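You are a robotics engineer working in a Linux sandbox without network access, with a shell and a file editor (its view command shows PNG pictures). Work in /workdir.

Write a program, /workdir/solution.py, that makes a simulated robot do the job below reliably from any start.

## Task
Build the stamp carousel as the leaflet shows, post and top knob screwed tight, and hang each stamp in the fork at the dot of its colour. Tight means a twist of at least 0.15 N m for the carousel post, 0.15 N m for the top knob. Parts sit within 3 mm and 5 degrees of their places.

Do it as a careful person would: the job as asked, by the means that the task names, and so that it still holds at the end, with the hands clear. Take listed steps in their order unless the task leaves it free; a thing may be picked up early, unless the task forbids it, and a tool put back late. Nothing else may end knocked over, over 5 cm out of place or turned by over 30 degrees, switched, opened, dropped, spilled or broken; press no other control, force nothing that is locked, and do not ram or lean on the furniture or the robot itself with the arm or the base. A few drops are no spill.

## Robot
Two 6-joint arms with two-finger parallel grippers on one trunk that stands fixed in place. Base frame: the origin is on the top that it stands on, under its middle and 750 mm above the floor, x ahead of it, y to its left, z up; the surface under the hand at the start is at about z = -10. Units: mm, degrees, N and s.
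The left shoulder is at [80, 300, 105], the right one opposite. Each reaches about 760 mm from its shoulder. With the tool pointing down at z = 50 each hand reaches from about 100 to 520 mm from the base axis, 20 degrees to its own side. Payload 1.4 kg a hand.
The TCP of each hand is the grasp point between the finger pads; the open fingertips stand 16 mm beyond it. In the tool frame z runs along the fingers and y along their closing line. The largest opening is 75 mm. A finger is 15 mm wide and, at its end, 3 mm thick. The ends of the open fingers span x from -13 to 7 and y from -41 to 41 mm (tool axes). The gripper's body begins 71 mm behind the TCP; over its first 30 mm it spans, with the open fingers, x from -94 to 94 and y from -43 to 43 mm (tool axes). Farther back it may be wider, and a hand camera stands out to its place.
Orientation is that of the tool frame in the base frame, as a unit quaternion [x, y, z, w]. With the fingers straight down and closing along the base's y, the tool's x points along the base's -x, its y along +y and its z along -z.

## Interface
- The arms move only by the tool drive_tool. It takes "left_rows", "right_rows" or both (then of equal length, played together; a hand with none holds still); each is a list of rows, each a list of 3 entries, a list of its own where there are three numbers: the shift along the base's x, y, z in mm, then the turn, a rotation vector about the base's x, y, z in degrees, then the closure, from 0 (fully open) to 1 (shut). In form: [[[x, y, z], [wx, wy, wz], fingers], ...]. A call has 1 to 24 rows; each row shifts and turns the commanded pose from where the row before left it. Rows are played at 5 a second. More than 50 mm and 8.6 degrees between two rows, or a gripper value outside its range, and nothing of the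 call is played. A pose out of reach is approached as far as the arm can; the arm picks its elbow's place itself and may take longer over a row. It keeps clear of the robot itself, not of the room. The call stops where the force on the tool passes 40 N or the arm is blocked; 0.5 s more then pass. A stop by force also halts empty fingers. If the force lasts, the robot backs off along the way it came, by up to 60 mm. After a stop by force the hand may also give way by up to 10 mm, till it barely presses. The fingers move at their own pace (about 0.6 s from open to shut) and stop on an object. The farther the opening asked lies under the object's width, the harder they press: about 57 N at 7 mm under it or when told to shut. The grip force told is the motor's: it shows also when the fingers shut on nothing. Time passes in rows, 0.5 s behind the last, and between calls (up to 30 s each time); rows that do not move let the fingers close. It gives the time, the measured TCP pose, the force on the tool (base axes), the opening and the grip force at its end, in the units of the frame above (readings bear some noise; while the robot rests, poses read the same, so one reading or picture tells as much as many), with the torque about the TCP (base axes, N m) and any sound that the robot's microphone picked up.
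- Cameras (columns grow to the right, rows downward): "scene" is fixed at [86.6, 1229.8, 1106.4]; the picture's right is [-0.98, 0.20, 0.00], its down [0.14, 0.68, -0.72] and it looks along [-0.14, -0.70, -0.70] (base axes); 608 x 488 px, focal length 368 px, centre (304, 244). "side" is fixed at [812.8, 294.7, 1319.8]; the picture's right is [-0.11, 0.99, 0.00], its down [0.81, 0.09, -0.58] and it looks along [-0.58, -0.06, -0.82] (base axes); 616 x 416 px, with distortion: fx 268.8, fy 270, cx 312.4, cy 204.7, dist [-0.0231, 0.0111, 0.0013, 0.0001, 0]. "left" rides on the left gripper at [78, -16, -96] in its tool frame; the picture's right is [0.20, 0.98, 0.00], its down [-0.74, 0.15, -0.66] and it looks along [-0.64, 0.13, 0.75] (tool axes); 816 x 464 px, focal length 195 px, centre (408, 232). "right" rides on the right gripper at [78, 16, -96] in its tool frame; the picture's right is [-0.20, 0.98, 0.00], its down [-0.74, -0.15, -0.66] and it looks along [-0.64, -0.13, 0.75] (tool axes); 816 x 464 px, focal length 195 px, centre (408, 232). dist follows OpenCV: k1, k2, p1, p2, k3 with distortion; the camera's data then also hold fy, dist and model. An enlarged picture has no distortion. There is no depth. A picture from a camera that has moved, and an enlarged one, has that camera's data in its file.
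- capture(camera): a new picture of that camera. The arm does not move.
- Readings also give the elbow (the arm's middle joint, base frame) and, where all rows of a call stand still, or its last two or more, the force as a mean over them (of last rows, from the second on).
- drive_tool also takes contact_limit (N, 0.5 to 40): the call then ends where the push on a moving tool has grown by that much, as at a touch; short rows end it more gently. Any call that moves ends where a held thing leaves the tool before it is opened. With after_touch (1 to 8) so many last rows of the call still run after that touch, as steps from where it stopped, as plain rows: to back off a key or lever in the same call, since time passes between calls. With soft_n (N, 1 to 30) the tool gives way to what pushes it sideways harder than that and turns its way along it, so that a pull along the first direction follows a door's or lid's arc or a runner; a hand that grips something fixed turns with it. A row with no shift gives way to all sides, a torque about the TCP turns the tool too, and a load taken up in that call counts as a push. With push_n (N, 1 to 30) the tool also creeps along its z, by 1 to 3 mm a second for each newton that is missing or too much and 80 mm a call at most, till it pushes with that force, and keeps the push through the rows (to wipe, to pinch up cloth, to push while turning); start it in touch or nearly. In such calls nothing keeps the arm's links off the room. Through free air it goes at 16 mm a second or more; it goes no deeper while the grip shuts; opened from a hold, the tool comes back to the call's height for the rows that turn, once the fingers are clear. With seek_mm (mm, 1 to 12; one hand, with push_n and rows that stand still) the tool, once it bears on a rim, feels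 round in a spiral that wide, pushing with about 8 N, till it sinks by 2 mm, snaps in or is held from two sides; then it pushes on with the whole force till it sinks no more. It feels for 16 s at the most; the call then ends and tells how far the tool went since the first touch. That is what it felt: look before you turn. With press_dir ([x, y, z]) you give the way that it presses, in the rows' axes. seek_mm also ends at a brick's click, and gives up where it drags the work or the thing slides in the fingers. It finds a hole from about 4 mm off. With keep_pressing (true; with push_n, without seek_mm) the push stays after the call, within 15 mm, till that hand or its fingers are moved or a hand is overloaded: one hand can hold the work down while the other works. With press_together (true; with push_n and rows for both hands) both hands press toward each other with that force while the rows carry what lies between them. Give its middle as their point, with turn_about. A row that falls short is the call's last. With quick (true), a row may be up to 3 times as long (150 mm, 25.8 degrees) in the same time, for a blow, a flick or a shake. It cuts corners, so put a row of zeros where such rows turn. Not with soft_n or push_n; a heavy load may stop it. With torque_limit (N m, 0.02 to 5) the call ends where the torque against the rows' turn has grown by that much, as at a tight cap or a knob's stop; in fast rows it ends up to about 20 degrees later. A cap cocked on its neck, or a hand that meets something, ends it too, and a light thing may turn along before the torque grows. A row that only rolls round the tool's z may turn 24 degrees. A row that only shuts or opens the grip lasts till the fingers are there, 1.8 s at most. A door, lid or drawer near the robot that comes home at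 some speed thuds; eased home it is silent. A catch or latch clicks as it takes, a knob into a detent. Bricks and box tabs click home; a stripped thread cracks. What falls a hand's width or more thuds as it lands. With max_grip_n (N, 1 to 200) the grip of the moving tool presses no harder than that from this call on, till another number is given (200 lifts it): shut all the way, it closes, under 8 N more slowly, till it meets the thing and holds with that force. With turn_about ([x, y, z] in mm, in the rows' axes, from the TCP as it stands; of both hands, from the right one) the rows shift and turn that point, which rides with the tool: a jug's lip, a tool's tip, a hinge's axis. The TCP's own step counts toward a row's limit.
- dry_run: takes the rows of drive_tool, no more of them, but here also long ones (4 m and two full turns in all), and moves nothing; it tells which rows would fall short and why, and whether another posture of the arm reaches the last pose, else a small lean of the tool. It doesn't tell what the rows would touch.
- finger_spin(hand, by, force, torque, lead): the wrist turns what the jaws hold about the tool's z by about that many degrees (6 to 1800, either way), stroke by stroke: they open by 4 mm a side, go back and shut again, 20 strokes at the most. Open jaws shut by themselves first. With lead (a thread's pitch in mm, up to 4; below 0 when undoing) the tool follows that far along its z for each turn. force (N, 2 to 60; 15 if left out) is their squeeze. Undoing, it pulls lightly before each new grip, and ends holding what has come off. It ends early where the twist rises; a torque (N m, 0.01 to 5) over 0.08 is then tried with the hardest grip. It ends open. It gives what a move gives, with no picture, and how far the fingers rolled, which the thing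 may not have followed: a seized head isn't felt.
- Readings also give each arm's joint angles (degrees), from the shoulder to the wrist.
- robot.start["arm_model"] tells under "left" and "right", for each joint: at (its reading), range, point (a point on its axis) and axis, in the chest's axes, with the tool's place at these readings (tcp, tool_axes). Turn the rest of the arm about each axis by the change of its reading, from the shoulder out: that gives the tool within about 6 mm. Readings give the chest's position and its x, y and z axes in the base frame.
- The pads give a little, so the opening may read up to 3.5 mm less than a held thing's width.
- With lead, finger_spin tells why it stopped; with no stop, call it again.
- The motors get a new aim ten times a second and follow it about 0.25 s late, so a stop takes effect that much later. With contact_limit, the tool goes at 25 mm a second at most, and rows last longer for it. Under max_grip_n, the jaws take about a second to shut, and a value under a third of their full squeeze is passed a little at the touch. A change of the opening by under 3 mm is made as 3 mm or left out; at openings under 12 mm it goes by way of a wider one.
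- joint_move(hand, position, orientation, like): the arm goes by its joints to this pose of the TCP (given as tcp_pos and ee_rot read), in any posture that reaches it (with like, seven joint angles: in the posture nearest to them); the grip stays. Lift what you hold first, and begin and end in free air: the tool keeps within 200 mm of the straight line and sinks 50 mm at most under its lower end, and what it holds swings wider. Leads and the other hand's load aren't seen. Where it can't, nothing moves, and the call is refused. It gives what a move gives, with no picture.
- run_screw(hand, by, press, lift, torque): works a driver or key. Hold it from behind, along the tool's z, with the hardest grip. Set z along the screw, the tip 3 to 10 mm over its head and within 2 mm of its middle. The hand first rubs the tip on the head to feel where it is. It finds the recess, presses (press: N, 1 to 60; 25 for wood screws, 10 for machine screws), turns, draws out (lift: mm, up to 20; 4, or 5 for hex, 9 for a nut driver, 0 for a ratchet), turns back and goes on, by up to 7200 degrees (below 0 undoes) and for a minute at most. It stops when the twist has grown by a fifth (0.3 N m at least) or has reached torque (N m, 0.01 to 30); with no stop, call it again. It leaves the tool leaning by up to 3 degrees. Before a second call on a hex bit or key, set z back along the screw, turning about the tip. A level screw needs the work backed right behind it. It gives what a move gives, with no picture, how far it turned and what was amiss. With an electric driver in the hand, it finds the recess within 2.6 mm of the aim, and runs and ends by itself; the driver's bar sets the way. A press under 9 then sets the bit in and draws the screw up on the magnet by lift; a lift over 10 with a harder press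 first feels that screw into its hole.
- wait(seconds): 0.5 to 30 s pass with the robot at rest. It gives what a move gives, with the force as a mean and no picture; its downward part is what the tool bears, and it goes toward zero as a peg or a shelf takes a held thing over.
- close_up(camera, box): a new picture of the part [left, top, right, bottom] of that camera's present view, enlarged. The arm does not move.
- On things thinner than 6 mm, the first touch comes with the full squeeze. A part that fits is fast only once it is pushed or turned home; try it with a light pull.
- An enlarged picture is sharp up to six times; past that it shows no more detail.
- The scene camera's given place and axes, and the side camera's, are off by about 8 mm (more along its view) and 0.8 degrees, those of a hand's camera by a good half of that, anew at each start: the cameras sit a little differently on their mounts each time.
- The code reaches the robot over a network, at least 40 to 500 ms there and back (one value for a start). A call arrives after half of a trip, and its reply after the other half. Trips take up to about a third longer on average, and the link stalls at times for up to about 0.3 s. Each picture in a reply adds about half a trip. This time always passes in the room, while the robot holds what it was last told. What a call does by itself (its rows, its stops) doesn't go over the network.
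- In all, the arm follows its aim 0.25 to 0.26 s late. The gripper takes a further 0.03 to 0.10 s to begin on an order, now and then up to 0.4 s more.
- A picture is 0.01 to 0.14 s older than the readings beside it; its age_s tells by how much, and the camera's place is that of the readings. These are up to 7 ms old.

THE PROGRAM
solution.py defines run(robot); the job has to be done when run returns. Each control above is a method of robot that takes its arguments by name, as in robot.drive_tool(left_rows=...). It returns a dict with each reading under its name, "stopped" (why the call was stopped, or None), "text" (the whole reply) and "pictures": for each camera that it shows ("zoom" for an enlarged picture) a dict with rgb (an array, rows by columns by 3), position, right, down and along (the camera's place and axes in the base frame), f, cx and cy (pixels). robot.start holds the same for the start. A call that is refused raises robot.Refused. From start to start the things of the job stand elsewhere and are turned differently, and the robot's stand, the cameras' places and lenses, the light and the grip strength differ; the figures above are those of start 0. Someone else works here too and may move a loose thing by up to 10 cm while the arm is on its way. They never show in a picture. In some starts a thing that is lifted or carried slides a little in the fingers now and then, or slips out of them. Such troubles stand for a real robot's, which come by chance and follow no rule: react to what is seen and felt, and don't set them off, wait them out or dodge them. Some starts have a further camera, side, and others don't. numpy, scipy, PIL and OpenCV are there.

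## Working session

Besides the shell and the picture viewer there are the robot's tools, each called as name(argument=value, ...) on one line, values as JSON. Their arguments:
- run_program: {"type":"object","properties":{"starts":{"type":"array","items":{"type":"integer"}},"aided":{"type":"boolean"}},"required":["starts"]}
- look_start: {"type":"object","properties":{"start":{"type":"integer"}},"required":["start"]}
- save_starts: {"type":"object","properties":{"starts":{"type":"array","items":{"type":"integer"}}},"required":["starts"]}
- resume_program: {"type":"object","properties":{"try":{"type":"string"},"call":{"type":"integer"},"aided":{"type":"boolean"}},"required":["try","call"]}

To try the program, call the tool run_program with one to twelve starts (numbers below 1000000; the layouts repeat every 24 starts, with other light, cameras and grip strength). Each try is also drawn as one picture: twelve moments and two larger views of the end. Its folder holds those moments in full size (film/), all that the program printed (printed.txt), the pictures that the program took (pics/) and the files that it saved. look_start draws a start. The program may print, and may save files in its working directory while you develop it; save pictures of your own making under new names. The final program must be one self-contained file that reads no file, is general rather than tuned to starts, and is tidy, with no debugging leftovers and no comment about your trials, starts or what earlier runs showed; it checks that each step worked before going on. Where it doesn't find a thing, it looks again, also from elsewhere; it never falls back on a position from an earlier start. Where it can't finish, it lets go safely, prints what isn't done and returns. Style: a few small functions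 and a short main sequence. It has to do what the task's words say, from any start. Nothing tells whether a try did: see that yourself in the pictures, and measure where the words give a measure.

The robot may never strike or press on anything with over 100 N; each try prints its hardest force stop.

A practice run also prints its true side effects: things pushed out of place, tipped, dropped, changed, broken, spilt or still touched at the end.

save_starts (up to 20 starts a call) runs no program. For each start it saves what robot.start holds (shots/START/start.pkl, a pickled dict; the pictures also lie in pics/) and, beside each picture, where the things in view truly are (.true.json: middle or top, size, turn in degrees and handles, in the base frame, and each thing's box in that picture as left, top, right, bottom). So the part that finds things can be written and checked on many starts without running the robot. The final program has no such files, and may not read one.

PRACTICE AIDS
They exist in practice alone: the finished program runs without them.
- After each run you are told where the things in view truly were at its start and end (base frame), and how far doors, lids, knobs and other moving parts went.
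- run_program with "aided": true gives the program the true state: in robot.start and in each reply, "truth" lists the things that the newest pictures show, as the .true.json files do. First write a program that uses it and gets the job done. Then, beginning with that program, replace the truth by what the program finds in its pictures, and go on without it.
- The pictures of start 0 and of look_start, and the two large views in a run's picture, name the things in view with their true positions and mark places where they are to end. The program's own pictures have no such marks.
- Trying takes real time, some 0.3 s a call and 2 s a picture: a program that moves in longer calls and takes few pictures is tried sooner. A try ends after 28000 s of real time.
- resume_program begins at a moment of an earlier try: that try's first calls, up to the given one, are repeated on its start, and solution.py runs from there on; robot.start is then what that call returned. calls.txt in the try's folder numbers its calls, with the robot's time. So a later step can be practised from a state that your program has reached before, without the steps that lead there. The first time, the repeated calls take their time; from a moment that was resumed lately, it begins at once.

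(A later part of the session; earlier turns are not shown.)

```bash
cd /workdir && ls && wc -l src/*.py
```

```text
__pycache__
dev
ed.py
l.sh
lay.py
lg.sh
mk.sh
mont.py
pics
plan.py
r.sh
runs
shots
solution.py
src
src_bak22
src_bak25
src_bak28
src_bak31
src_bak34
start0
v.sh
  125 src/10_geom.py
   56 src/15_kin.py
  158 src/20_arm.py
  205 src/25_parts.py
  194 src/30_view.py
  106 src/35_calib.py
  229 src/40_plan.py
   82 src/50_survey.py
  127 src/55_find.py
  228 src/60_skills.py
  152 src/70_build.py
  143 src/80_main.py
 1805 total
```

```bash
cd /workdir && cat src/10_geom.py src/15_kin.py src/20_arm.py src/25_parts.py
```

```text
"""Builds the stamp carousel and hangs the stamps, guided by the hand cameras.

Poses are 4x4 matrices in a frame like the base frame, but with the desk top at z = 0.
A part's own frame has its origin in the middle of its underside and z along its axis.
Lengths are in mm and angles in degrees.
"""
import copy
from collections import Counter
from contextlib import suppress
from functools import cached_property
from itertools import islice, product
from operator import itemgetter

import cv2
import numpy as np
from scipy import ndimage
from scipy.optimize import least_squares
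from scipy.spatial.transform import Rotation

EX, EY, EZ = AXES = np.eye(3)


class Trouble(Exception):
    """A step did not work out."""


class NoWay(Trouble):
    """A move was not begun, since it could not be planned."""


# ---------------------------------------------------------------- geometry

def norm(v):
    return np.sqrt(np.einsum("...i,...i", v, v))


def unit(v):
    return v / (norm(v)[..., None] + 1e-12)


def pose(position=(0, 0, 0), turn=(0, 0, 0)):
    """Poses from positions and rotation vectors."""
    position, turn = np.broadcast_arrays(position, turn)
    matrices = Rotation.from_rotvec(np.radians(turn).reshape(-1, 3)).as_matrix()
    T = np.zeros(turn.shape[:-1] + (4, 4))
    T[..., :3, :3], T[..., :3, 3], T[..., 3, 3] = matrices.reshape(turn.shape + (3,)), position, 1
    return T


def turned(axis, angle, position=(0, 0, 0)):
    return pose(position, np.multiply.outer(angle, axis))


def lifted(T, height):
    return pose(np.multiply.outer(height, EZ)) @ T


def inv(T):
    return np.linalg.inv(T)


def apply(T, points):
    return np.asarray(points) @ T[:3, :3].T + T[:3, 3]


def nudged(T, twist):
    """T shifted by twist[:3] and turned about its own origin by twist[3:]."""
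    out = pose(turn=twist[..., 3:]) @ T
    out[..., :3, 3] = T[..., :3, 3] + twist[..., :3]
    return out


def twist_between(A, B):
    turn = Rotation.from_matrix((B @ inv(A))[..., :3, :3]).as_rotvec(degrees=True)
    return np.concatenate([B[..., :3, 3] - A[..., :3, 3], turn], -1)


def aligned(T, axis=EZ):
    """T with its z turned onto an axis the short way."""
    cross = np.cross(T[:3, 2], axis)
    angle = np.degrees(np.arctan2(norm(cross), T[:3, 2] @ axis))
    return nudged(T, np.r_[0, 0, 0, angle * unit(cross + 1e-9 * T[:3, 0])])


def lean(T):
    return np.degrees(np.arccos(np.clip(T[..., 2, 2], -1, 1)))


def heading(angle):
    a = np.radians(angle)
    return np.stack([np.cos(a), np.sin(a), 0 * a], -1)


def bearing(v):
    return np.degrees(np.arctan2(v[..., 1], v[..., 0]))


def wrap(angle):
    return (angle + 180) % 360 - 180


def grid(*axes):
    return np.stack(np.meshgrid(*axes, indexing="ij"), -1).reshape(-1, len(axes)).astype(float)


def segments(corners, step):
    """Points along a polyline, with its direction at each."""
    corners = np.asarray(corners, float)
    points, along = [], []
    for a, b in zip(corners, corners[1:]):
        n = max(1, int(norm(b - a) / step))
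        points.append(a + np.outer((np.arange(n) + .5) / n, b - a))
        along.append(np.tile(unit(b - a), (n, 1)))
    return np.vstack(points), np.vstack(along)


def circle(centre, radius, step):
    angles = np.linspace(0, 360, max(12, int(6.3 * radius / step)), endpoint=False)
    return centre + radius * heading(angles), heading(angles + 90)


def joined(edges):
    return tuple(np.vstack(column) for column in zip(*edges))


# ---------------------------------------------------------------- kinematics

JOINTS = [((0, 0, 0), EZ), ((20, 0, 0), EY), ((0, 0, 264), EY),
          ((245, 0, 60), EY), ((74, 0, 0), EZ), ((0, 0, 0), EX)]
FLANGE = pose((166.3, 0, -44), (0, 90, 0))
LOWEST = np.array([-140, -80, -58, -85, -85, -116])
HIGHEST = np.array([140, 110, 82, 86, 85, 116])
MASSES = [(0, (0, 0, 0)), (1.3, (0, 0, 132)), (1, (122, 0, 30)),
          (.45, (74, 0, 0)), (.9, (56, 0, 0)), (.2, (86, 0, -44))]


def links(q):
    """The poses of the six links and of the tool, from the shoulder's mount."""
    T, frames = np.eye(4), []
    for angle, (offset, axis) in zip(np.moveaxis(q, -1, 0), JOINTS):
        T = T @ turned(axis, angle, offset)
        frames.append(T)
    return frames + [T @ FLANGE]


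def joints(T):
    """The angles that give a tool pose; the elbow comes out straight where it is too far."""
    W = T @ inv(FLANGE)
    wrist = W[..., :3, 3]
    swing = bearing(wrist)
    R = turned(EZ, -swing) @ W
    pitch = np.arctan2(-R[..., 2, 0], R[..., 0, 0])
    yaw = np.arcsin(np.clip(R[..., 1, 0], -1, 1))
    roll = np.arctan2(-R[..., 1, 2], R[..., 1, 1])
    out = norm(wrist[..., :2]) - 20 - 74 * np.cos(pitch)
    up = wrist[..., 2] + 74 * np.sin(pitch)
    upper, fore = 264, np.hypot(245, 60)
    bend = np.arccos(np.clip((out ** 2 + up ** 2 - upper ** 2 - fore ** 2) / (2 * upper * fore), -1, 1))
    shoulder = np.arctan2(out, up) - np.arctan2(fore * np.sin(bend), upper + fore * np.cos(bend))
    elbow = bend - np.arctan2(245, 60)
    angles = np.radians(swing), shoulder, elbow, pitch - shoulder - elbow, yaw, roll
    return np.degrees(np.stack(angles, -1))


def slack(q):
    return np.minimum(q - LOWEST, HIGHEST - q).min(-1)


def torques(frames, point, force, carried_by=6):
    """The joints' torques (N m) under a force at a point."""
    moments = [(np.cross(point - T[..., :3, 3], force) * (T[..., :3, :3] @ axis)).sum(-1)
               for T, (_, axis) in zip(frames, JOINTS)]
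    return np.stack(moments, -1) / 1000 * (np.arange(6) < carried_by)


def weight(q):
    frames = links(q)
    return sum(torques(frames, frames[i][..., :3, :] @ (*centre, 1), -9.81 * mass * EZ, i + 1)
               for i, (mass, centre) in enumerate(MASSES) if mass)


# ---------------------------------------------------------------- arms

# An arm's calibration, by rows: joint offsets, sag per N m, play, mount twist, camera twist.
USUAL = np.array([[0, 0, 0, -1, 0, 0], [0, .04, .06, .22, .85, 0], [.15, 0, 0, .1, .15, .3],
                  [0, 0, 5, 0, -.8, 0], [0, 0, 0, 0, 0, 0]])
SPREAD = np.array([[.7, .7, .7, 2.5, 2.5, 2.5], [0, .04, .08, .3, .5, 0], [.07, .03, .03, .07, .1, .2],
                   [3, 3, 6, .5, .5, .1], [4, 4, 4, .5, .5, .5]])
CAMERAS = {"left": pose((77.9, -16.6, -96.8), (-34.32, -27.94, 74.72)),
           "right": pose((78.7, 17.3, -96.9), (-29.5, -36.24, 96.83))}
STIFFNESS = np.radians([80, 80, 80, 10, 10, 10])
ROCKING = np.outer(np.r_[np.repeat(1.9 * (-.9) ** np.arange(11), 2), 0, 0], (-1, -1, 1, -1, 1, -1))
WIDE_OPEN = 75


class Arm:
    """Moves an arm by its true joint angles, q, making up for its errors and its friction."""

    def __init__(self, robot, name):
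        self.robot, self.name = robot, name
        self.nominal_mount = pose((60, 300 if name == "left" else -300, 105))
        self.calibration, self.play, self.load = USUAL.copy(), np.zeros(6), None
        self.bias, self.balance = np.zeros(6), np.ones(3)
        self.motors = self.aim = self.reading(robot.start)
        self.gap = self.opening = robot.start[name + "_finger_gap"]
        self.command, self.ready, self.twist = None, False, 0
        self.berth, self.haven, self.shunned = self.q, self.tool, []

    @property
    def mount(self):
        return nudged(self.nominal_mount, self.calibration[3])

    @property
    def camera(self):
        return nudged(CAMERAS[self.name], self.calibration[4])

    @property
    def q(self):
        return self.motors + self.error(self.motors, self.play)

    @property
    def tool(self):
        return self.tool_at(self.motors, self.play)

    def error(self, motors, play):
        offset, sag, backlash = self.calibration[:3]
        return offset + sag * weight(motors) - backlash * play

    def tool_at(self, motors, play):
        return self.mount @ links(motors + self.error(motors, play))[-1]

    def solve(self, T):
        return joints(inv(self.mount) @ T)

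    def slack(self, q):
        return slack(q - self.calibration[0])

    def lead(self, q, sense, press=0):
        """How far each motor's aim must lead for the joint to move up (sense 1) or down (-1), pressing down (N)."""
        frames, carried = links(q), self.load.newtons if self.load else 0
        load = torques(frames, frames[-1][..., :3, 3], (press - carried) * EZ)
        band = [.4, .31, .34, .6, .7, .75] + abs(weight(q) + load) * [0, .115, .125, .65, .72, 0]
        return sense * band + self.bias - (.03 * weight(q) + load) / STIFFNESS

    def reading(self, reply):
        turn = Rotation.from_quat(reply[self.name + "_ee_rot"]).as_rotvec(degrees=True)
        return joints(inv(self.nominal_mount) @ pose(reply[self.name + "_tcp_pos"], turn))

    def take(self, reply):
        motors = self.reading(reply)
        self.play = np.clip(self.play + 4 * np.sign(self.aim - motors) * abs(motors - self.motors), -1, 1)
        self.motors, self.gap = motors, reply[self.name + "_finger_gap"]
        self.twist = reply[self.name + "_wrist_torque"][2]
        if self.load:
            self.load.T = self.tool @ self.load.in_hand

    def reset_aim(self):
        """Makes the commanded pose known again by setting it to where the arm is."""
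        self.aim = np.clip(self.motors, LOWEST - 1, HIGHEST + 1)
        T = self.command = self.nominal_mount @ links(self.aim)[-1]
        like = self.robot.wait(seconds=.5)[self.name + "_joint angles"]
        with suppress(self.robot.Refused):
            self.take(self.robot.joint_move(hand=self.name, position=T[:3, 3].tolist(), like=like,
                                            orientation=Rotation.from_matrix(T[:3, :3]).as_quat().tolist()))

    def row(self, aim):
        """The row that leads to an aim, rounded as the robot rounds it so that no error adds up."""
        step = twist_between(self.command, self.nominal_mount @ links(aim)[-1])
        shift, turn = step[:3].round(1), step[3:].round(2)
        self.aim, self.command = aim, nudged(self.command, np.r_[shift, turn])
        return [shift.tolist(), turn.tolist(), float(np.clip(1 - self.opening / WIDE_OPEN, 0, 1))]

    def drive(self, aims, **options):
        """Plays motor aims, one to a row."""
        if self.command is None:
            self.reset_aim()
        for first in range(0, len(aims), 24):
            rows = [self.row(aim) for aim in aims[first:first + 24]]
            reply = self.robot.drive_tool(**{self.name + "_rows": rows}, **options)
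            self.take(reply)
            if reply["stopped"] or "out of reach" in reply["text"]:
                self.aim, self.command = self.motors, None
                raise Trouble(reply["stopped"] or "out of reach")

    def paced(self, aims, pace):
        """Evenly spaced aims along a chain of them, then a short rest."""
        aims = resampled(np.vstack([self.aim, aims]), 8 * len(aims))
        T = links(aims)[-1]
        steps = twist_between(T[:-1], T[1:])
        way = np.r_[0, np.cumsum(np.maximum(norm(steps[:, :3]) / 45, norm(steps[:, 3:]) / 8) + 1e-6)]
        return np.vstack([resampled(aims, int(way[-1] / pace) + 1, way)[1:]] + 4 * [aims[-1]])

    def aims(self, q, sense, press=0):
        if self.slack(q).min() < -6:
            raise Trouble("out of reach")
        return np.clip(q - self.error(q, sense) + self.lead(q, sense, press), LOWEST - 1.8, HIGHEST + 1.8)

    def follow(self, path, pace=1., press=0, **options):
        sense = np.zeros((len(path) + 1, 6))
        for i, step in enumerate(np.diff(np.vstack([self.q, path]), axis=0)):
            sense[i + 1] = np.clip(sense[i] + step / .15, -1, 1)
        self.drive(self.paced(self.aims(path, sense[1:], press), pace), **options)

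    def through(self, poses, pace=.25, **options):
        self.follow(self.solve(poses), pace, **options)

    def line(self, goal, pace=.25):
        self.through(nudged(self.tool, np.outer(np.linspace(0, 1, 13)[1:], twist_between(self.tool, goal))), pace)

    def rock(self, goal):
        """Eases the tool onto a nearby pose with small fading swings, which cancel the friction."""
        self.drive(self.aims(self.solve(goal), ROCKING), quick=True)
        self.play = np.zeros(6)

    def settle(self, goal, tolerance=1.5):
        """Brings the tool to a pose in free air."""
        if norm(twist_between(self.tool, goal)) > 6:
            self.line(goal)
        misses = []
        while not misses or misses[-1] > tolerance + (len(misses) / 5) ** 2:
            if len(misses) > 2 and min(misses[-3:]) > 8:
                raise Trouble("the hand is blocked")
            self.rock(goal)
            self.bias += (self.aim - self.motors - self.lead(self.q, 0)).clip(-1, 1) / (2.2 + len(misses))
            misses.append(norm(twist_between(self.tool, goal)))

    def grip(self, opening, force=200):
        self.opening = opening
        self.drive(3 * [self.aim], max_grip_n=force)

    def pinches(self, part):
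        return -4 < self.gap - part.width < 2


def resampled(path, steps, way=None):
    way = np.arange(len(path)) if way is None else way
    return np.stack([np.interp(np.linspace(0, way[-1], steps + 1), way, column) for column in path.T], -1)


# ---------------------------------------------------------------- shapes

# The dots, anticlockwise round the wheel, as they look where its grey is 130.
COLOURS = {"red": (140, 43, 39), "blue": (40, 57, 116), "green": (42, 92, 54), "yellow": (175, 137, 34),
           "purple": (88, 51, 107), "white": (185, 180, 166), "orange": (170, 81, 35), "black": (40, 38, 37)}
BOARD = 8
PROPPED = pose(turn=20 * heading(np.arange(42, 139, 24)))


class Body:
    """A solid with a pose T. Subclasses give its bounds, edges and distance."""
    T, rgb, leeway, give = None, None, 1, 0

    def hides(self, points, eye):
        start = apply(inv(self.T), points)
        ray = apply(inv(self.T), eye) - start + 1e-9
        walls = (self.bounds[:, None] - start) / ray
        near, far = walls.min(0).max(1).clip(0), walls.max(0).min(1).clip(max=1)
        crossing = far > near
        depths = np.linspace(near[crossing], far[crossing], 40)
        crossing[crossing] = self.holds(start[crossing] + depths[..., None] * ray[crossing]).any(0)
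        return crossing

    def holds(self, points):
        return self.distance(points) < -.15

    def room(self, places):
        return self.distance(apply(inv(self.T), places))


class Box(Body):
    def __init__(self, low, high, T=None):
        self.bounds, self.T = np.array([low, high], float), T

    def distance(self, points):
        beyond = np.maximum(self.bounds[0] - points, points - self.bounds[1])
        return norm(beyond.clip(0)) + beyond.max(-1).clip(max=0)

    def edges(self, eye, step):
        corners = grid(*self.bounds.T)
        return [segments(corners[[i, i | bit]], step) for i in range(8) for bit in (1, 2, 4) if not i & bit]


class Board(Box):
    """A flat top, which the fingertips may come nearer to than to other things."""
    leeway = 4

    def __init__(self, width, length, T=None):
        super().__init__((-width / 2, -length / 2, -900), (width / 2, length / 2, 0), T)

    def edges(self, eye, step):
        return [segments(grid(*self.bounds.T)[[1, 3, 7, 5, 1]], step)]

    def beside(self, places):
        """How far places lie outside its outline; below zero within it."""
        return self.room(places - 400 * EZ)


class Leaflet(Box):
    """A card on a light stand, which a finger may brush. Its z points out of the print."""
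    give = 6

    def __init__(self, T):
        super().__init__((-210, 0, -400), (210, 297, 0), T)

    edges = Board.edges


class Balls(Body):
    def __init__(self, centres, radii):
        self.centres, self.radii, self.T = centres, radii, np.eye(4)
        self.bounds = np.array([centres.min(0) - radii.max(), centres.max(0) + radii.max()])

    def distance(self, points):
        return np.min([norm(points - centre) - r for centre, r in zip(self.centres, self.radii)], 0)


class Group(Body):
    """Parts that move as one with the first of them."""

    def __init__(self, parts):
        self.first, self.bounds = parts[0], parts[0].bounds
        self.places = {part: inv(self.T) @ part.T for part in parts}

    @property
    def T(self):
        return self.first.T

    @T.setter
    def T(self, T):
        for part, place in self.places.items():
            part.T = T @ place

    def hides(self, points, eye):
        return np.any([part.hides(points, eye) for part in self.places], 0)

    def edges(self, eye, step):
        return [(apply(place, points), along @ place[:3, :3].T) for part, place in self.places.items()
                for points, along in part.edges(apply(inv(place), eye), step)]


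class Part(Body):
    """A turned part: a profile of (radius, height), where it is pinched, and the tilts it may rest at."""

    def __init__(self, name, profile, bore=0, pinch=0, newtons=.2, rgb=None, rests=()):
        self.name, self.profile, self.bore, self.pinch = name, np.array(profile, float), bore, pinch
        self.rgb, self.rests = rgb, turned(EX, [0, *rests])
        self.radius, self.height = self.profile.max(0)
        self.width = 2 * np.interp(pinch, *self.profile.T[::-1])
        self.bounds = np.array([[-self.radius, -self.radius, 0], [self.radius, self.radius, self.height]])
        self.bands = [(a, b) for a, b in zip(self.profile, self.profile[1:]) if b[1] - a[1] > 3]
        self.newtons, self.in_hand, self.lost_at, self.mounted, self.done = newtons, None, None, False, False

    @property
    def middle(self):
        return apply(self.T, self.height / 2 * EZ)

    def lose(self):
        if self.T is not None:
            self.T, self.lost_at, self.mounted, self.done = None, self.middle * (1, 1, 0), False, False

    @cached_property
    def outline(self):
        return np.unique(joined(Part.edges(self, 99 * EX, 20) + self.edges(99 * EX, 20))[0], axis=0)

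    @cached_property
    def core(self):
        """Points that show the part's colour from any side."""
        heights = np.linspace(self.profile[0, 1], self.height, 12)[1:-1]
        radii = .7 * np.interp(heights, *self.profile.T[::-1])
        return np.vstack([z * EZ + r * heading(np.arange(0, 360, 600 / r)) for z, r in zip(heights, radii)])

    def distance(self, points):
        out, up = norm(points[..., :2]), points[..., 2]
        beyond = [(out - max(a[0], b[0]), np.maximum(a[1] - up, up - b[1])) for a, b in self.bands]
        return np.min([np.hypot(r.clip(0), z.clip(0)) + np.maximum(r, z).clip(max=0) for r, z in beyond], 0)

    def holds(self, points):
        out, up = norm(points[..., :2]), points[..., 2]
        wall = np.minimum(*(np.interp(up + d, *self.profile.T[::-1], 0, 0) for d in (-.15, .15)))
        return (out < wall - .15) & (out >= 1.04 * self.bore)

    def edges(self, eye, step):
        rims = [p for p in self.profile if p[0]] + [(self.bore, z) for z in (0, self.height) if self.bore]
        found = [circle(z * EZ, r, step) for r, z in rims]
        for (r0, z0), (r1, z1) in self.bands:
            facing = (r0 + (r1 - r0) * (eye[2] - z0) / (z1 - z0)) / (norm(eye[:2]) + 1e-9)
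            if r1 and abs(facing) < 1:
                for side in heading(bearing(eye) + np.degrees(np.arccos(facing)) * np.array([-1, 1])):
                    found.append(segments([r0 * side + z0 * EZ, r1 * side + z1 * EZ], step))
        return found


class Stamp(Part):
    CHIN, block = 45.5, Box((-20, -10, 3), (20, 10, 17.2))

    def __init__(self, colour):
        handle = [(7.35, 17.2), (4.5, 22), (4.5, self.CHIN), (11.5, self.CHIN), (11.5, 57.6), (0, 60)]
        super().__init__(colour + " stamp", handle, pinch=56, rgb=COLOURS[colour], rests=(78, 88, 97))
        self.colour, self.radius, self.rests = colour, 23, np.vstack([self.rests, turned(EY, [102]), PROPPED])
        self.bounds[:, 0], self.head = (-20, 20), Part(self.name, handle[3:], rgb=self.rgb)

    def distance(self, points):
        return np.minimum(super().distance(points), self.block.distance(points))

    def holds(self, points):
        return super().holds(points) | self.block.holds(points)

    def edges(self, eye, step):
        return super().edges(eye, step) + self.block.edges(eye, step)


class Wheel(Part):
    """Fork k points along 45 k degrees; COLOURS lists the dots in that order."""
    PLATE, DOT_RING, SLOT_END, SLOT_HALF = 4, 43, 62.8, 5.28

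    def __init__(self):
        super().__init__("wheel", [(89.3, 0), (89.3, 4), (13.95, 4), (13.95, 18.85)], bore=4.2, pinch=13, newtons=2.3)

    def holds(self, points):
        across = heading((bearing(points) + 22.5) % 45 - 22.5) * norm(points[..., :2])[..., None]
        return super().holds(points) & ((across[..., 0] < self.SLOT_END) | (abs(across[..., 1]) > self.SLOT_HALF))

    def edges(self, eye, step):
        found = [circle(self.height * EZ, r, step) for r in (self.bore, self.width / 2)]
        rim = self.radius * heading(np.linspace(6, 39, 5))
        slot = np.array([(self.SLOT_END, self.SLOT_HALF, 0), (82.5, self.SLOT_HALF, 0)])
        points, along = joined([circle(self.DOT_RING * EX, 7.9, step), segments(rim - self.PLATE * EZ, step),
                                segments(np.vstack([slot[::-1] * (1, -1, 1), slot, rim]), step)])
        return found + [(apply(T, points + self.PLATE * EZ), apply(T, along)) for T in turned(EZ, 45 * np.arange(8))]


def make_parts():
    post = [(13.1, 0), (13.1, 14), (8, 17), (8, 52), (4, 52), (4, 91.9), (2.9, 91.9), (2.9, 100.5), (2, 101.3)]
    knob = [(8.9, 0), (8.9, 12), (15.3, 12), (15, 22.2), (0, 25)]
    parts = [Part("foot", [(60, .3), (60, 12), (3, 16), (3, 26.9), (2.1, 27.8)]),
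             Part("post", post, pinch=38, newtons=1.3, rgb=(92, 90, 85), rests=(91, 97)),
             Part("collar", [(12, 0), (12, 11)], bore=4.3, pinch=7.5, rgb=(95, 74, 27), rests=(32, 90)),
             Wheel(),
             Part("spacer", [(11, 0), (11, 9.4)], bore=4.3, pinch=7, rgb=(180, 174, 163), rests=(32, 90)),
             Part("knob", knob, pinch=17, rgb=(45, 44, 44), rests=(25, 62, 90, 170)),
             *map(Stamp, COLOURS)]
    return {part.name: part for part in parts}
```

```bash
cd /workdir && cat src/30_view.py src/35_calib.py
```

```text
# ---------------------------------------------------------------- pictures

# Cuts through a finger, in the tool's frame: z, back x, front x, thickness.
FINGER = np.array([(16, -5.7, 5.7, 2.8), (-10.8, -30, 5.8, 7.6), (-22, -42, 6, 12.1), (-64, -94, 7, 31)])


def hand_blocks(gap):
    """Convex point sets that cover the hand as its own camera sees it."""
    blocks = [grid((-100, 7), (-50, 50), (-67, -120))]
    for side in (-1, 1):
        cuts = [grid((back - m, front + m), side * (gap / 2 + np.array([-m, thick + m])), [z + m])
                for (z, back, front, thick), m in zip(FINGER, (.6, .8, 1.2, 2.5))]
        blocks += [np.vstack(pair) for pair in zip(cuts, cuts[1:])]
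    return blocks


def sample(image, uv):
    """The image's values at pixel positions; zero outside it."""
    flat = np.clip(uv, -9, 3e4).reshape(-1, 2).astype(np.float32)
    out = cv2.remap(image, np.resize(flat, (len(flat) // 512 + 1, 512, 2)), None, cv2.INTER_LINEAR)
    return out.reshape((-1,) + image.shape[2:])[:len(flat)].reshape(uv.shape[:-1] + image.shape[2:])


def likeness(colours, rgb):
    """How well colours match a given one, from 0 to 1, allowing for shade."""
    mix = np.float32([(1 / 3, 1, 0), (1 / 3, -1, 1), (1 / 3, 0, -1)])
    wanted = np.log(np.float32(rgb) + 12) @ mix
    allowed = np.float32([.45, *.1 + .25 * abs(wanted[1:])])
    return np.exp(-norm((np.log(colours + 12) @ mix - wanted) / allowed) ** 2 / 2)


class View:
    """A new picture from a hand's camera, enlarged to a span in mm round a point if one is given."""

    def __init__(self, arm, point=None, span=None):
        if point is None:
            picture = arm.robot.capture(camera=arm.name)["pictures"][arm.name]
        else:
            picture = arm.robot.close_up(camera=arm.name, box=self.box(arm, point, span))["pictures"]["zoom"]
        self.f, self.centre = picture["f"], np.array([picture["cx"], picture["cy"]]) - .5
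        self.arm, self.state, self.gap = arm, (arm.motors, arm.play), arm.gap
        self.image = cv2.GaussianBlur(np.float32(picture["rgb"] * arm.balance), (0, 0), 1.0)
        self.locate()

    @staticmethod
    def box(arm, point, span):
        whole = arm.robot.start["pictures"][arm.name]
        size, v = np.array(whole["rgb"].shape[1::-1]), apply(inv(arm.tool @ arm.camera), point)
        depth = max(v[2], 1)
        half = size / 2 * np.clip(whole["f"] * span * norm(v) / depth ** 2 / size[1], 1 / 6, 1)
        middle = np.clip(whole["f"] * v[:2] / depth + (whole["cx"], whole["cy"]), half, size - half)
        return np.r_[middle - half, middle + half].round().astype(int).tolist()

    def locate(self):
        """Places the camera by the arm's present calibration, and masks the hand."""
        self.tool = self.arm.tool_at(*self.state)
        self.T = self.tool @ self.arm.camera
        self.eye = self.T[:3, 3]
        self.free = np.pad(np.full(np.array(self.image.shape[:2]) - 6, 2, np.uint8), 3)
        for block in hand_blocks(self.gap):
            outline = self.project(apply(self.tool, block)).clip(-3e4, 3e4).astype(np.int32)
            cv2.fillConvexPoly(self.free, cv2.convexHull(outline), 1)

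    def project(self, points):
        v = (points - self.eye) @ self.T[:3, :3]
        return self.centre + self.f * v[..., :2] / np.maximum(v[..., 2:], .01)

    def scale(self, point):
        """Pixels to the millimetre at a point."""
        return self.f / max((point - self.eye) @ self.T[:3, 2], 30)

    def open_at(self, points, uv):
        """Whether the hand leaves points in sight at the given pixels."""
        points, eye = apply(inv(self.tool), points), apply(inv(self.tool), self.eye)
        exits = points + (eye - points) * (5 - points[..., :1]) / (eye[0] - points[..., :1] + 1e-9)
        between = (np.maximum(abs(points), abs(exits))[..., 1] < self.gap / 2 + 1) & (exits[..., 2] > -60)
        return sample(self.free, uv) > ((points[..., 0] < 8) & ~between)

    def shows(self, points, bodies=()):
        shown = self.open_at(points, self.project(points))
        for body in bodies:
            shown[shown] = ~body.hides(points[shown], self.eye)
        return shown

    def edges(self, body, others=()):
        """The points of a body's edges that should be in sight, with their directions."""
        step = max(6 / self.scale(body.T[:3, 3]), norm(body.bounds[1] - body.bounds[0]) / 120)
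        points, along = joined(body.edges(apply(inv(body.T), self.eye), step))
        points, along = apply(body.T, points), along @ body.T[:3, :3].T
        shown = self.shows(points, {body, *others})
        return points[shown], along[shown]

    def trace(self, points, along):
        """Where edge points fall in the picture, and their normals there."""
        uv = self.project(points)
        return uv, unit(self.project(points + .1 * along) - uv)[:, ::-1] * [1, -1]

    def contrast(self, body, shifts, blur, others=()):
        """For each shift of a body, how well its edges stand out within blur (mm)."""
        points, along = (column[::len(column) // 120 + 1] for column in self.edges(body, others))
        across = self.trace(points, along)[1] * max(1.5, blur * self.scale(body.T[:3, 3]))
        uv = self.project(points + shifts[:, None])
        a, b = sample(self.image, uv + across), sample(self.image, uv - across)
        free = self.open_at(points, uv + across) & self.open_at(points, uv - across)
        step = (a - b) / ((a + b).mean(-1, keepdims=True) / 2 + 25) * free[..., None]
        step /= np.hypot(norm(step), .25)[..., None]
        return np.sqrt((step[:, 1:] * step[:, :-1]).sum(-1).clip(0)).sum(1) / (len(points) + 8)

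    def tint(self, body, shifts):
        """For each shift of a body, how much of it shows its own colour."""
        if body.rgb is None:
            return 0
        points = apply(body.T, body.core)
        uv = self.project(points + shifts[:, None])
        return (likeness(sample(self.image, uv), body.rgb) * self.open_at(points, uv)).mean(1)

    def match(self, points, along, origin, reach):
        """Seeks each point's edge within reach (pixels) along its normal.

        Gives the offsets, how clear each edge is, and how the offsets answer to a twist about origin."""
        uv, normal = self.trace(points, along)
        k = np.arange(-reach - 1, reach + 1.01, .5)
        line, aside = uv[:, None] + k[:, None] * normal[:, None], normal[:, None, ::-1] * [1, -1]
        colour = sum(sample(self.image, line + a * aside) for a in (-2, 0, 2)) / 3
        slope = norm(colour[:, 2:] - colour[:, :-2]) / (colour.mean((1, 2))[:, None] + 25)
        a, b, c = slope[:, :-2], slope[:, 1:-1], slope[:, 2:]
        merit = b * (b >= a) * (b >= c) * np.exp(-(k[2:-2] / reach) ** 2) * self.open_at(points[:, None], line[:, 2:-2])
        best = np.arange(len(uv)), merit.argmax(1)
        a, b, c = a[best], b[best], c[best]
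        offset = k[2:-2][best[1]] + .5 * np.clip(.5 * (a - c) / (a - 2 * b + c - 1e-9), -1, 1)
        pull = 10 * np.stack([((self.project(points + .1 * axis) - uv) * normal).sum(1) for axis in AXES], 1)
        return (offset, np.clip(b / .03, 0, 1) ** 2 * (merit[best] > 0),
                np.c_[pull, np.radians(np.cross(points - origin, pull))])


def robust_step(matches, sofar, prior):
    """The twist that best meets the matched edges, and their information on it."""
    offset, clear, slope, noise = (np.concatenate(column) for column in zip(*matches))
    step = np.zeros(6)
    for widen in (3, 2, 1.5, 1, 1):
        trust = clear / noise ** 2 / (1 + ((offset - slope @ step) / (widen * noise)) ** 2) / 6
        information = slope.T * trust @ slope
        step = np.linalg.solve(information + prior, slope.T @ (trust * offset) - prior @ sofar)
    met = (abs(offset - slope @ step) < 1.5 * noise) * clear
    return step, information, met.sum() / (len(met) + 8)


def fit(body, views, spread, others=(), reach=3., frame=np.eye(4)):
    """Moves a body onto its edges in the views; spread is the doubt in its pose along the frame's axes.

    Gives the share of the edges that were met, and the information on the pose."""
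    start, axes = body.T, np.kron(np.eye(2), frame[:3, :3]) / spread
    for mm in np.r_[np.geomspace(reach, .5, 5), .5]:
        origin, matches = body.T[:3, 3], []
        for view in views:
            pixels = np.clip(mm * view.scale(origin), 2, 30)
            points, along = view.edges(body, others)
            matches.append((*view.match(points, along, origin, pixels), np.full(len(points), pixels / 4)))
        step, information, share = robust_step(matches, twist_between(start, body.T), axes @ axes.T)
        body.T = nudged(body.T, step)
    return share, information


def search(body, views, poses, radius, step, others=(), heights=(0,), axes=AXES, disagree=0):
    """Puts the body at the one of the poses, shifted within radius, where it stands out best. Gives that score.

    The views may disagree on the shift by some steps."""
    span = step * np.arange(-(radius // step), radius // step + 1)
    shifts, scores = grid(span, span, heights) @ axes, []
    for body.T in poses:
        seen = [view.contrast(body, shifts, .6 * step, others) + view.tint(body, shifts) / 2 for view in views]
        seen = np.reshape(seen, (len(views), len(span), len(span), -1))
        for _ in range(disagree):
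            seen = .05 * seen + .95 * ndimage.maximum_filter(seen, (1, 3, 3, 1))
        scores.append(seen.mean(0).ravel())
    which, shift = np.unravel_index(np.argmax(scores), np.shape(scores))
    body.T = pose(shifts[shift]) @ poses[which]
    return np.max(scores)


def track(body, view, stages, spread, others=(), frame=np.eye(4), heights=(0,)):
    """Fits a body, searching ever wider sets of poses till it fits well. Gives the share of its edges met."""
    best = -1, body.T
    for poses, radius in stages:
        search(body, [view], poses, radius, max(1.3, radius / 7), others, heights, frame[:3, :3].T)
        share = fit(body, [view], spread, others, 2.5, frame)[0]
        if share > best[0] + .06:
            best = share, body.T
        if share > .6:
            break
    share, body.T = best
    return share


# ---------------------------------------------------------------- calibration

class Fingers(Box):
    """The outline of the open fingers, which ties the camera to the tool."""

    def __init__(self, view):
        super().__init__((-25, -50, -22), (6, 50, 16), view.tool)
        self.outline = np.array([(-24.3, .3, -5), (-5.7, 0, 16), (5.7, 0, 16), (5.7, 2.8, 16),
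                                 (5.75, 7.6, -10.8), (5.9, 12.1, -22)]) + view.gap / 2 * EY

    def holds(self, points):
        return np.zeros(points.shape[:-1], bool)

    def edges(self, eye, step):
        return [segments(self.outline * (1, side, 1), step) for side in (-1, 1)]


class Sighting:
    """A fitted pose as the camera saw it, with weights for how sure each direction is."""

    def __init__(self, view, body, information, floor):
        self.body, self.state, self.seen = body, view.state, inv(view.T) @ body.T
        into_camera = np.kron(np.eye(2), view.T[:3, :3].T)
        doubt = into_camera @ inv(information + 1e-6 * np.eye(6)) @ into_camera.T
        self.weights = inv(np.linalg.cholesky(doubt + np.diag(np.repeat(floor, 3) ** 2)))

    def misfit(self, expected):
        return self.weights @ twist_between(self.seen, expected)


def calibrate(arm, fingers, sightings, loose):
    """Finds the arm's errors, and the places of the loose landmarks, that explain the sightings."""
    states = [np.array(column) for column in zip(*(s.state for s in sightings))]
    starts = [body.T for body in loose]

    def misfits(x):
        arm.calibration = USUAL + SPREAD * x[:30].reshape(5, 6)
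        for body, start, (dx, dy, turn) in zip(loose, starts, x[30:].reshape(-1, 3)):
            body.T = nudged(start, np.array([dx, dy, 0, 0, 0, turn * isinstance(body, Wheel)]))
        from_cameras = inv(arm.tool_at(*states) @ arm.camera) if sightings else []
        misses = [s.misfit(T @ s.body.T) for s, T in zip(sightings, from_cameras)]
        return np.concatenate([x[:30], x[30:] / 50, fingers.misfit(inv(arm.camera)),
                               *(miss / (1 + miss @ miss / 15) ** .35 for miss in misses)])

    guess = np.r_[((arm.calibration - USUAL) / (SPREAD + 1e-9)).ravel(), np.zeros(3 * len(loose))]
    misfits(least_squares(misfits, guess + 1e-3, ftol=1e-3, max_nfev=25, x_scale=1e3).x)


def sight_fingers(arm):
    view = View(arm, apply(arm.tool, (0, 0, 2)), 62)
    view.free[3:-3, 3:-3] = 2
    fingers = Fingers(view)
    search(fingers, [view], [view.tool], 10, 1.2, heights=np.arange(-12, 13, 2))
    share, information = fit(fingers, [view], (5, 5, 5, .5, .5, .5), reach=1.5)
    return Sighting(view, fingers, information * (share > .4), (.1, .05))


def warmth(rgb):
    return (rgb[..., 0] - rgb[..., 2]) / (rgb[..., 0] + rgb[..., 2] + 30)


def spot_wheel(wheel, view, places):
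    """Puts the wheel at the place where its ring of dots shows best. Gives a score up to 1."""
    places = places[view.shows(places) | view.shows(places + 30 * EX) | view.shows(places + 30 * EY)]
    if not len(places):
        return 0
    rings = [view.project(places[:, None] + Wheel.PLATE * EZ + r * heading(9 * np.arange(40))) for r in (43, 56)]
    ratio = np.log((sample(view.image, rings[0]) + 12) / (sample(view.image, rings[1]) + 12))
    scores = sum(np.roll((1 - norm(ratio - np.log((np.float32(rgb) + 12) / 142))).clip(0), -5 * k, 1)
                 for k, rgb in enumerate(COLOURS.values())) / 8
    place, turn = np.unravel_index(scores.argmax(), scores.shape)
    wheel.T = turned(EZ, 9 * turn, places[place])
    return scores.max()


def spot_foot(foot, view, places):
    """Puts the foot at the place where a grey disc shows best on the wood. Gives a score up to 1."""
    places = places[norm(places[:, :2]) > 130]
    rings = [view.project(places[:, None] + 7 * EZ + r * heading(15 * np.arange(24))) for r in (25, 52, 72)]
    core, inner, outer = (warmth(sample(view.image, ring)) for ring in rings)
    steps = np.clip((outer - np.maximum(core, inner)) / .18, -1, 1)
    scores = (steps * (sample(view.free, rings[1]) > 1) * (sample(view.free, rings[2]) > 1)).mean(1)
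    foot.T = pose(places[scores > scores.max() - .04].mean(0))
    return scores.max()


def sight_landmark(arm, whole, body, spot):
    """Finds the wheel or the foot in a whole view and measures it in an enlarged one."""
    known, level = body.T, BOARD if spot is spot_wheel else 0
    if known is None:
        places = grid(np.arange(120, 760, 5), np.arange(-330, 560, 5), [level])
    else:
        places = known[:3, 3] + grid(np.arange(-50, 51, 4), np.arange(-50, 51, 4), [0])
    sighting = None
    if spot(body, whole, places) > .4 and whole.shows(circle(body.T[:3, 3], 55, 15)[0]).mean() > .7:
        view = View(arm, body.T[:3, 3], 2 * body.radius + 40)
        search(body, [view], [body.T], 18, 3, heights=np.arange(-20, 21, 5))
        share, information = fit(body, [view], (30, 30, 30, 6, 6, 6 if level else .01), reach=4)
        if share > .45:
            sighting = Sighting(view, body, information, (.5, .15))
            if known is None:
                known = turned(EZ, bearing(body.T[:3, 0]), (*body.T[:2, 3], level))
    body.T = known
    return sighting
```

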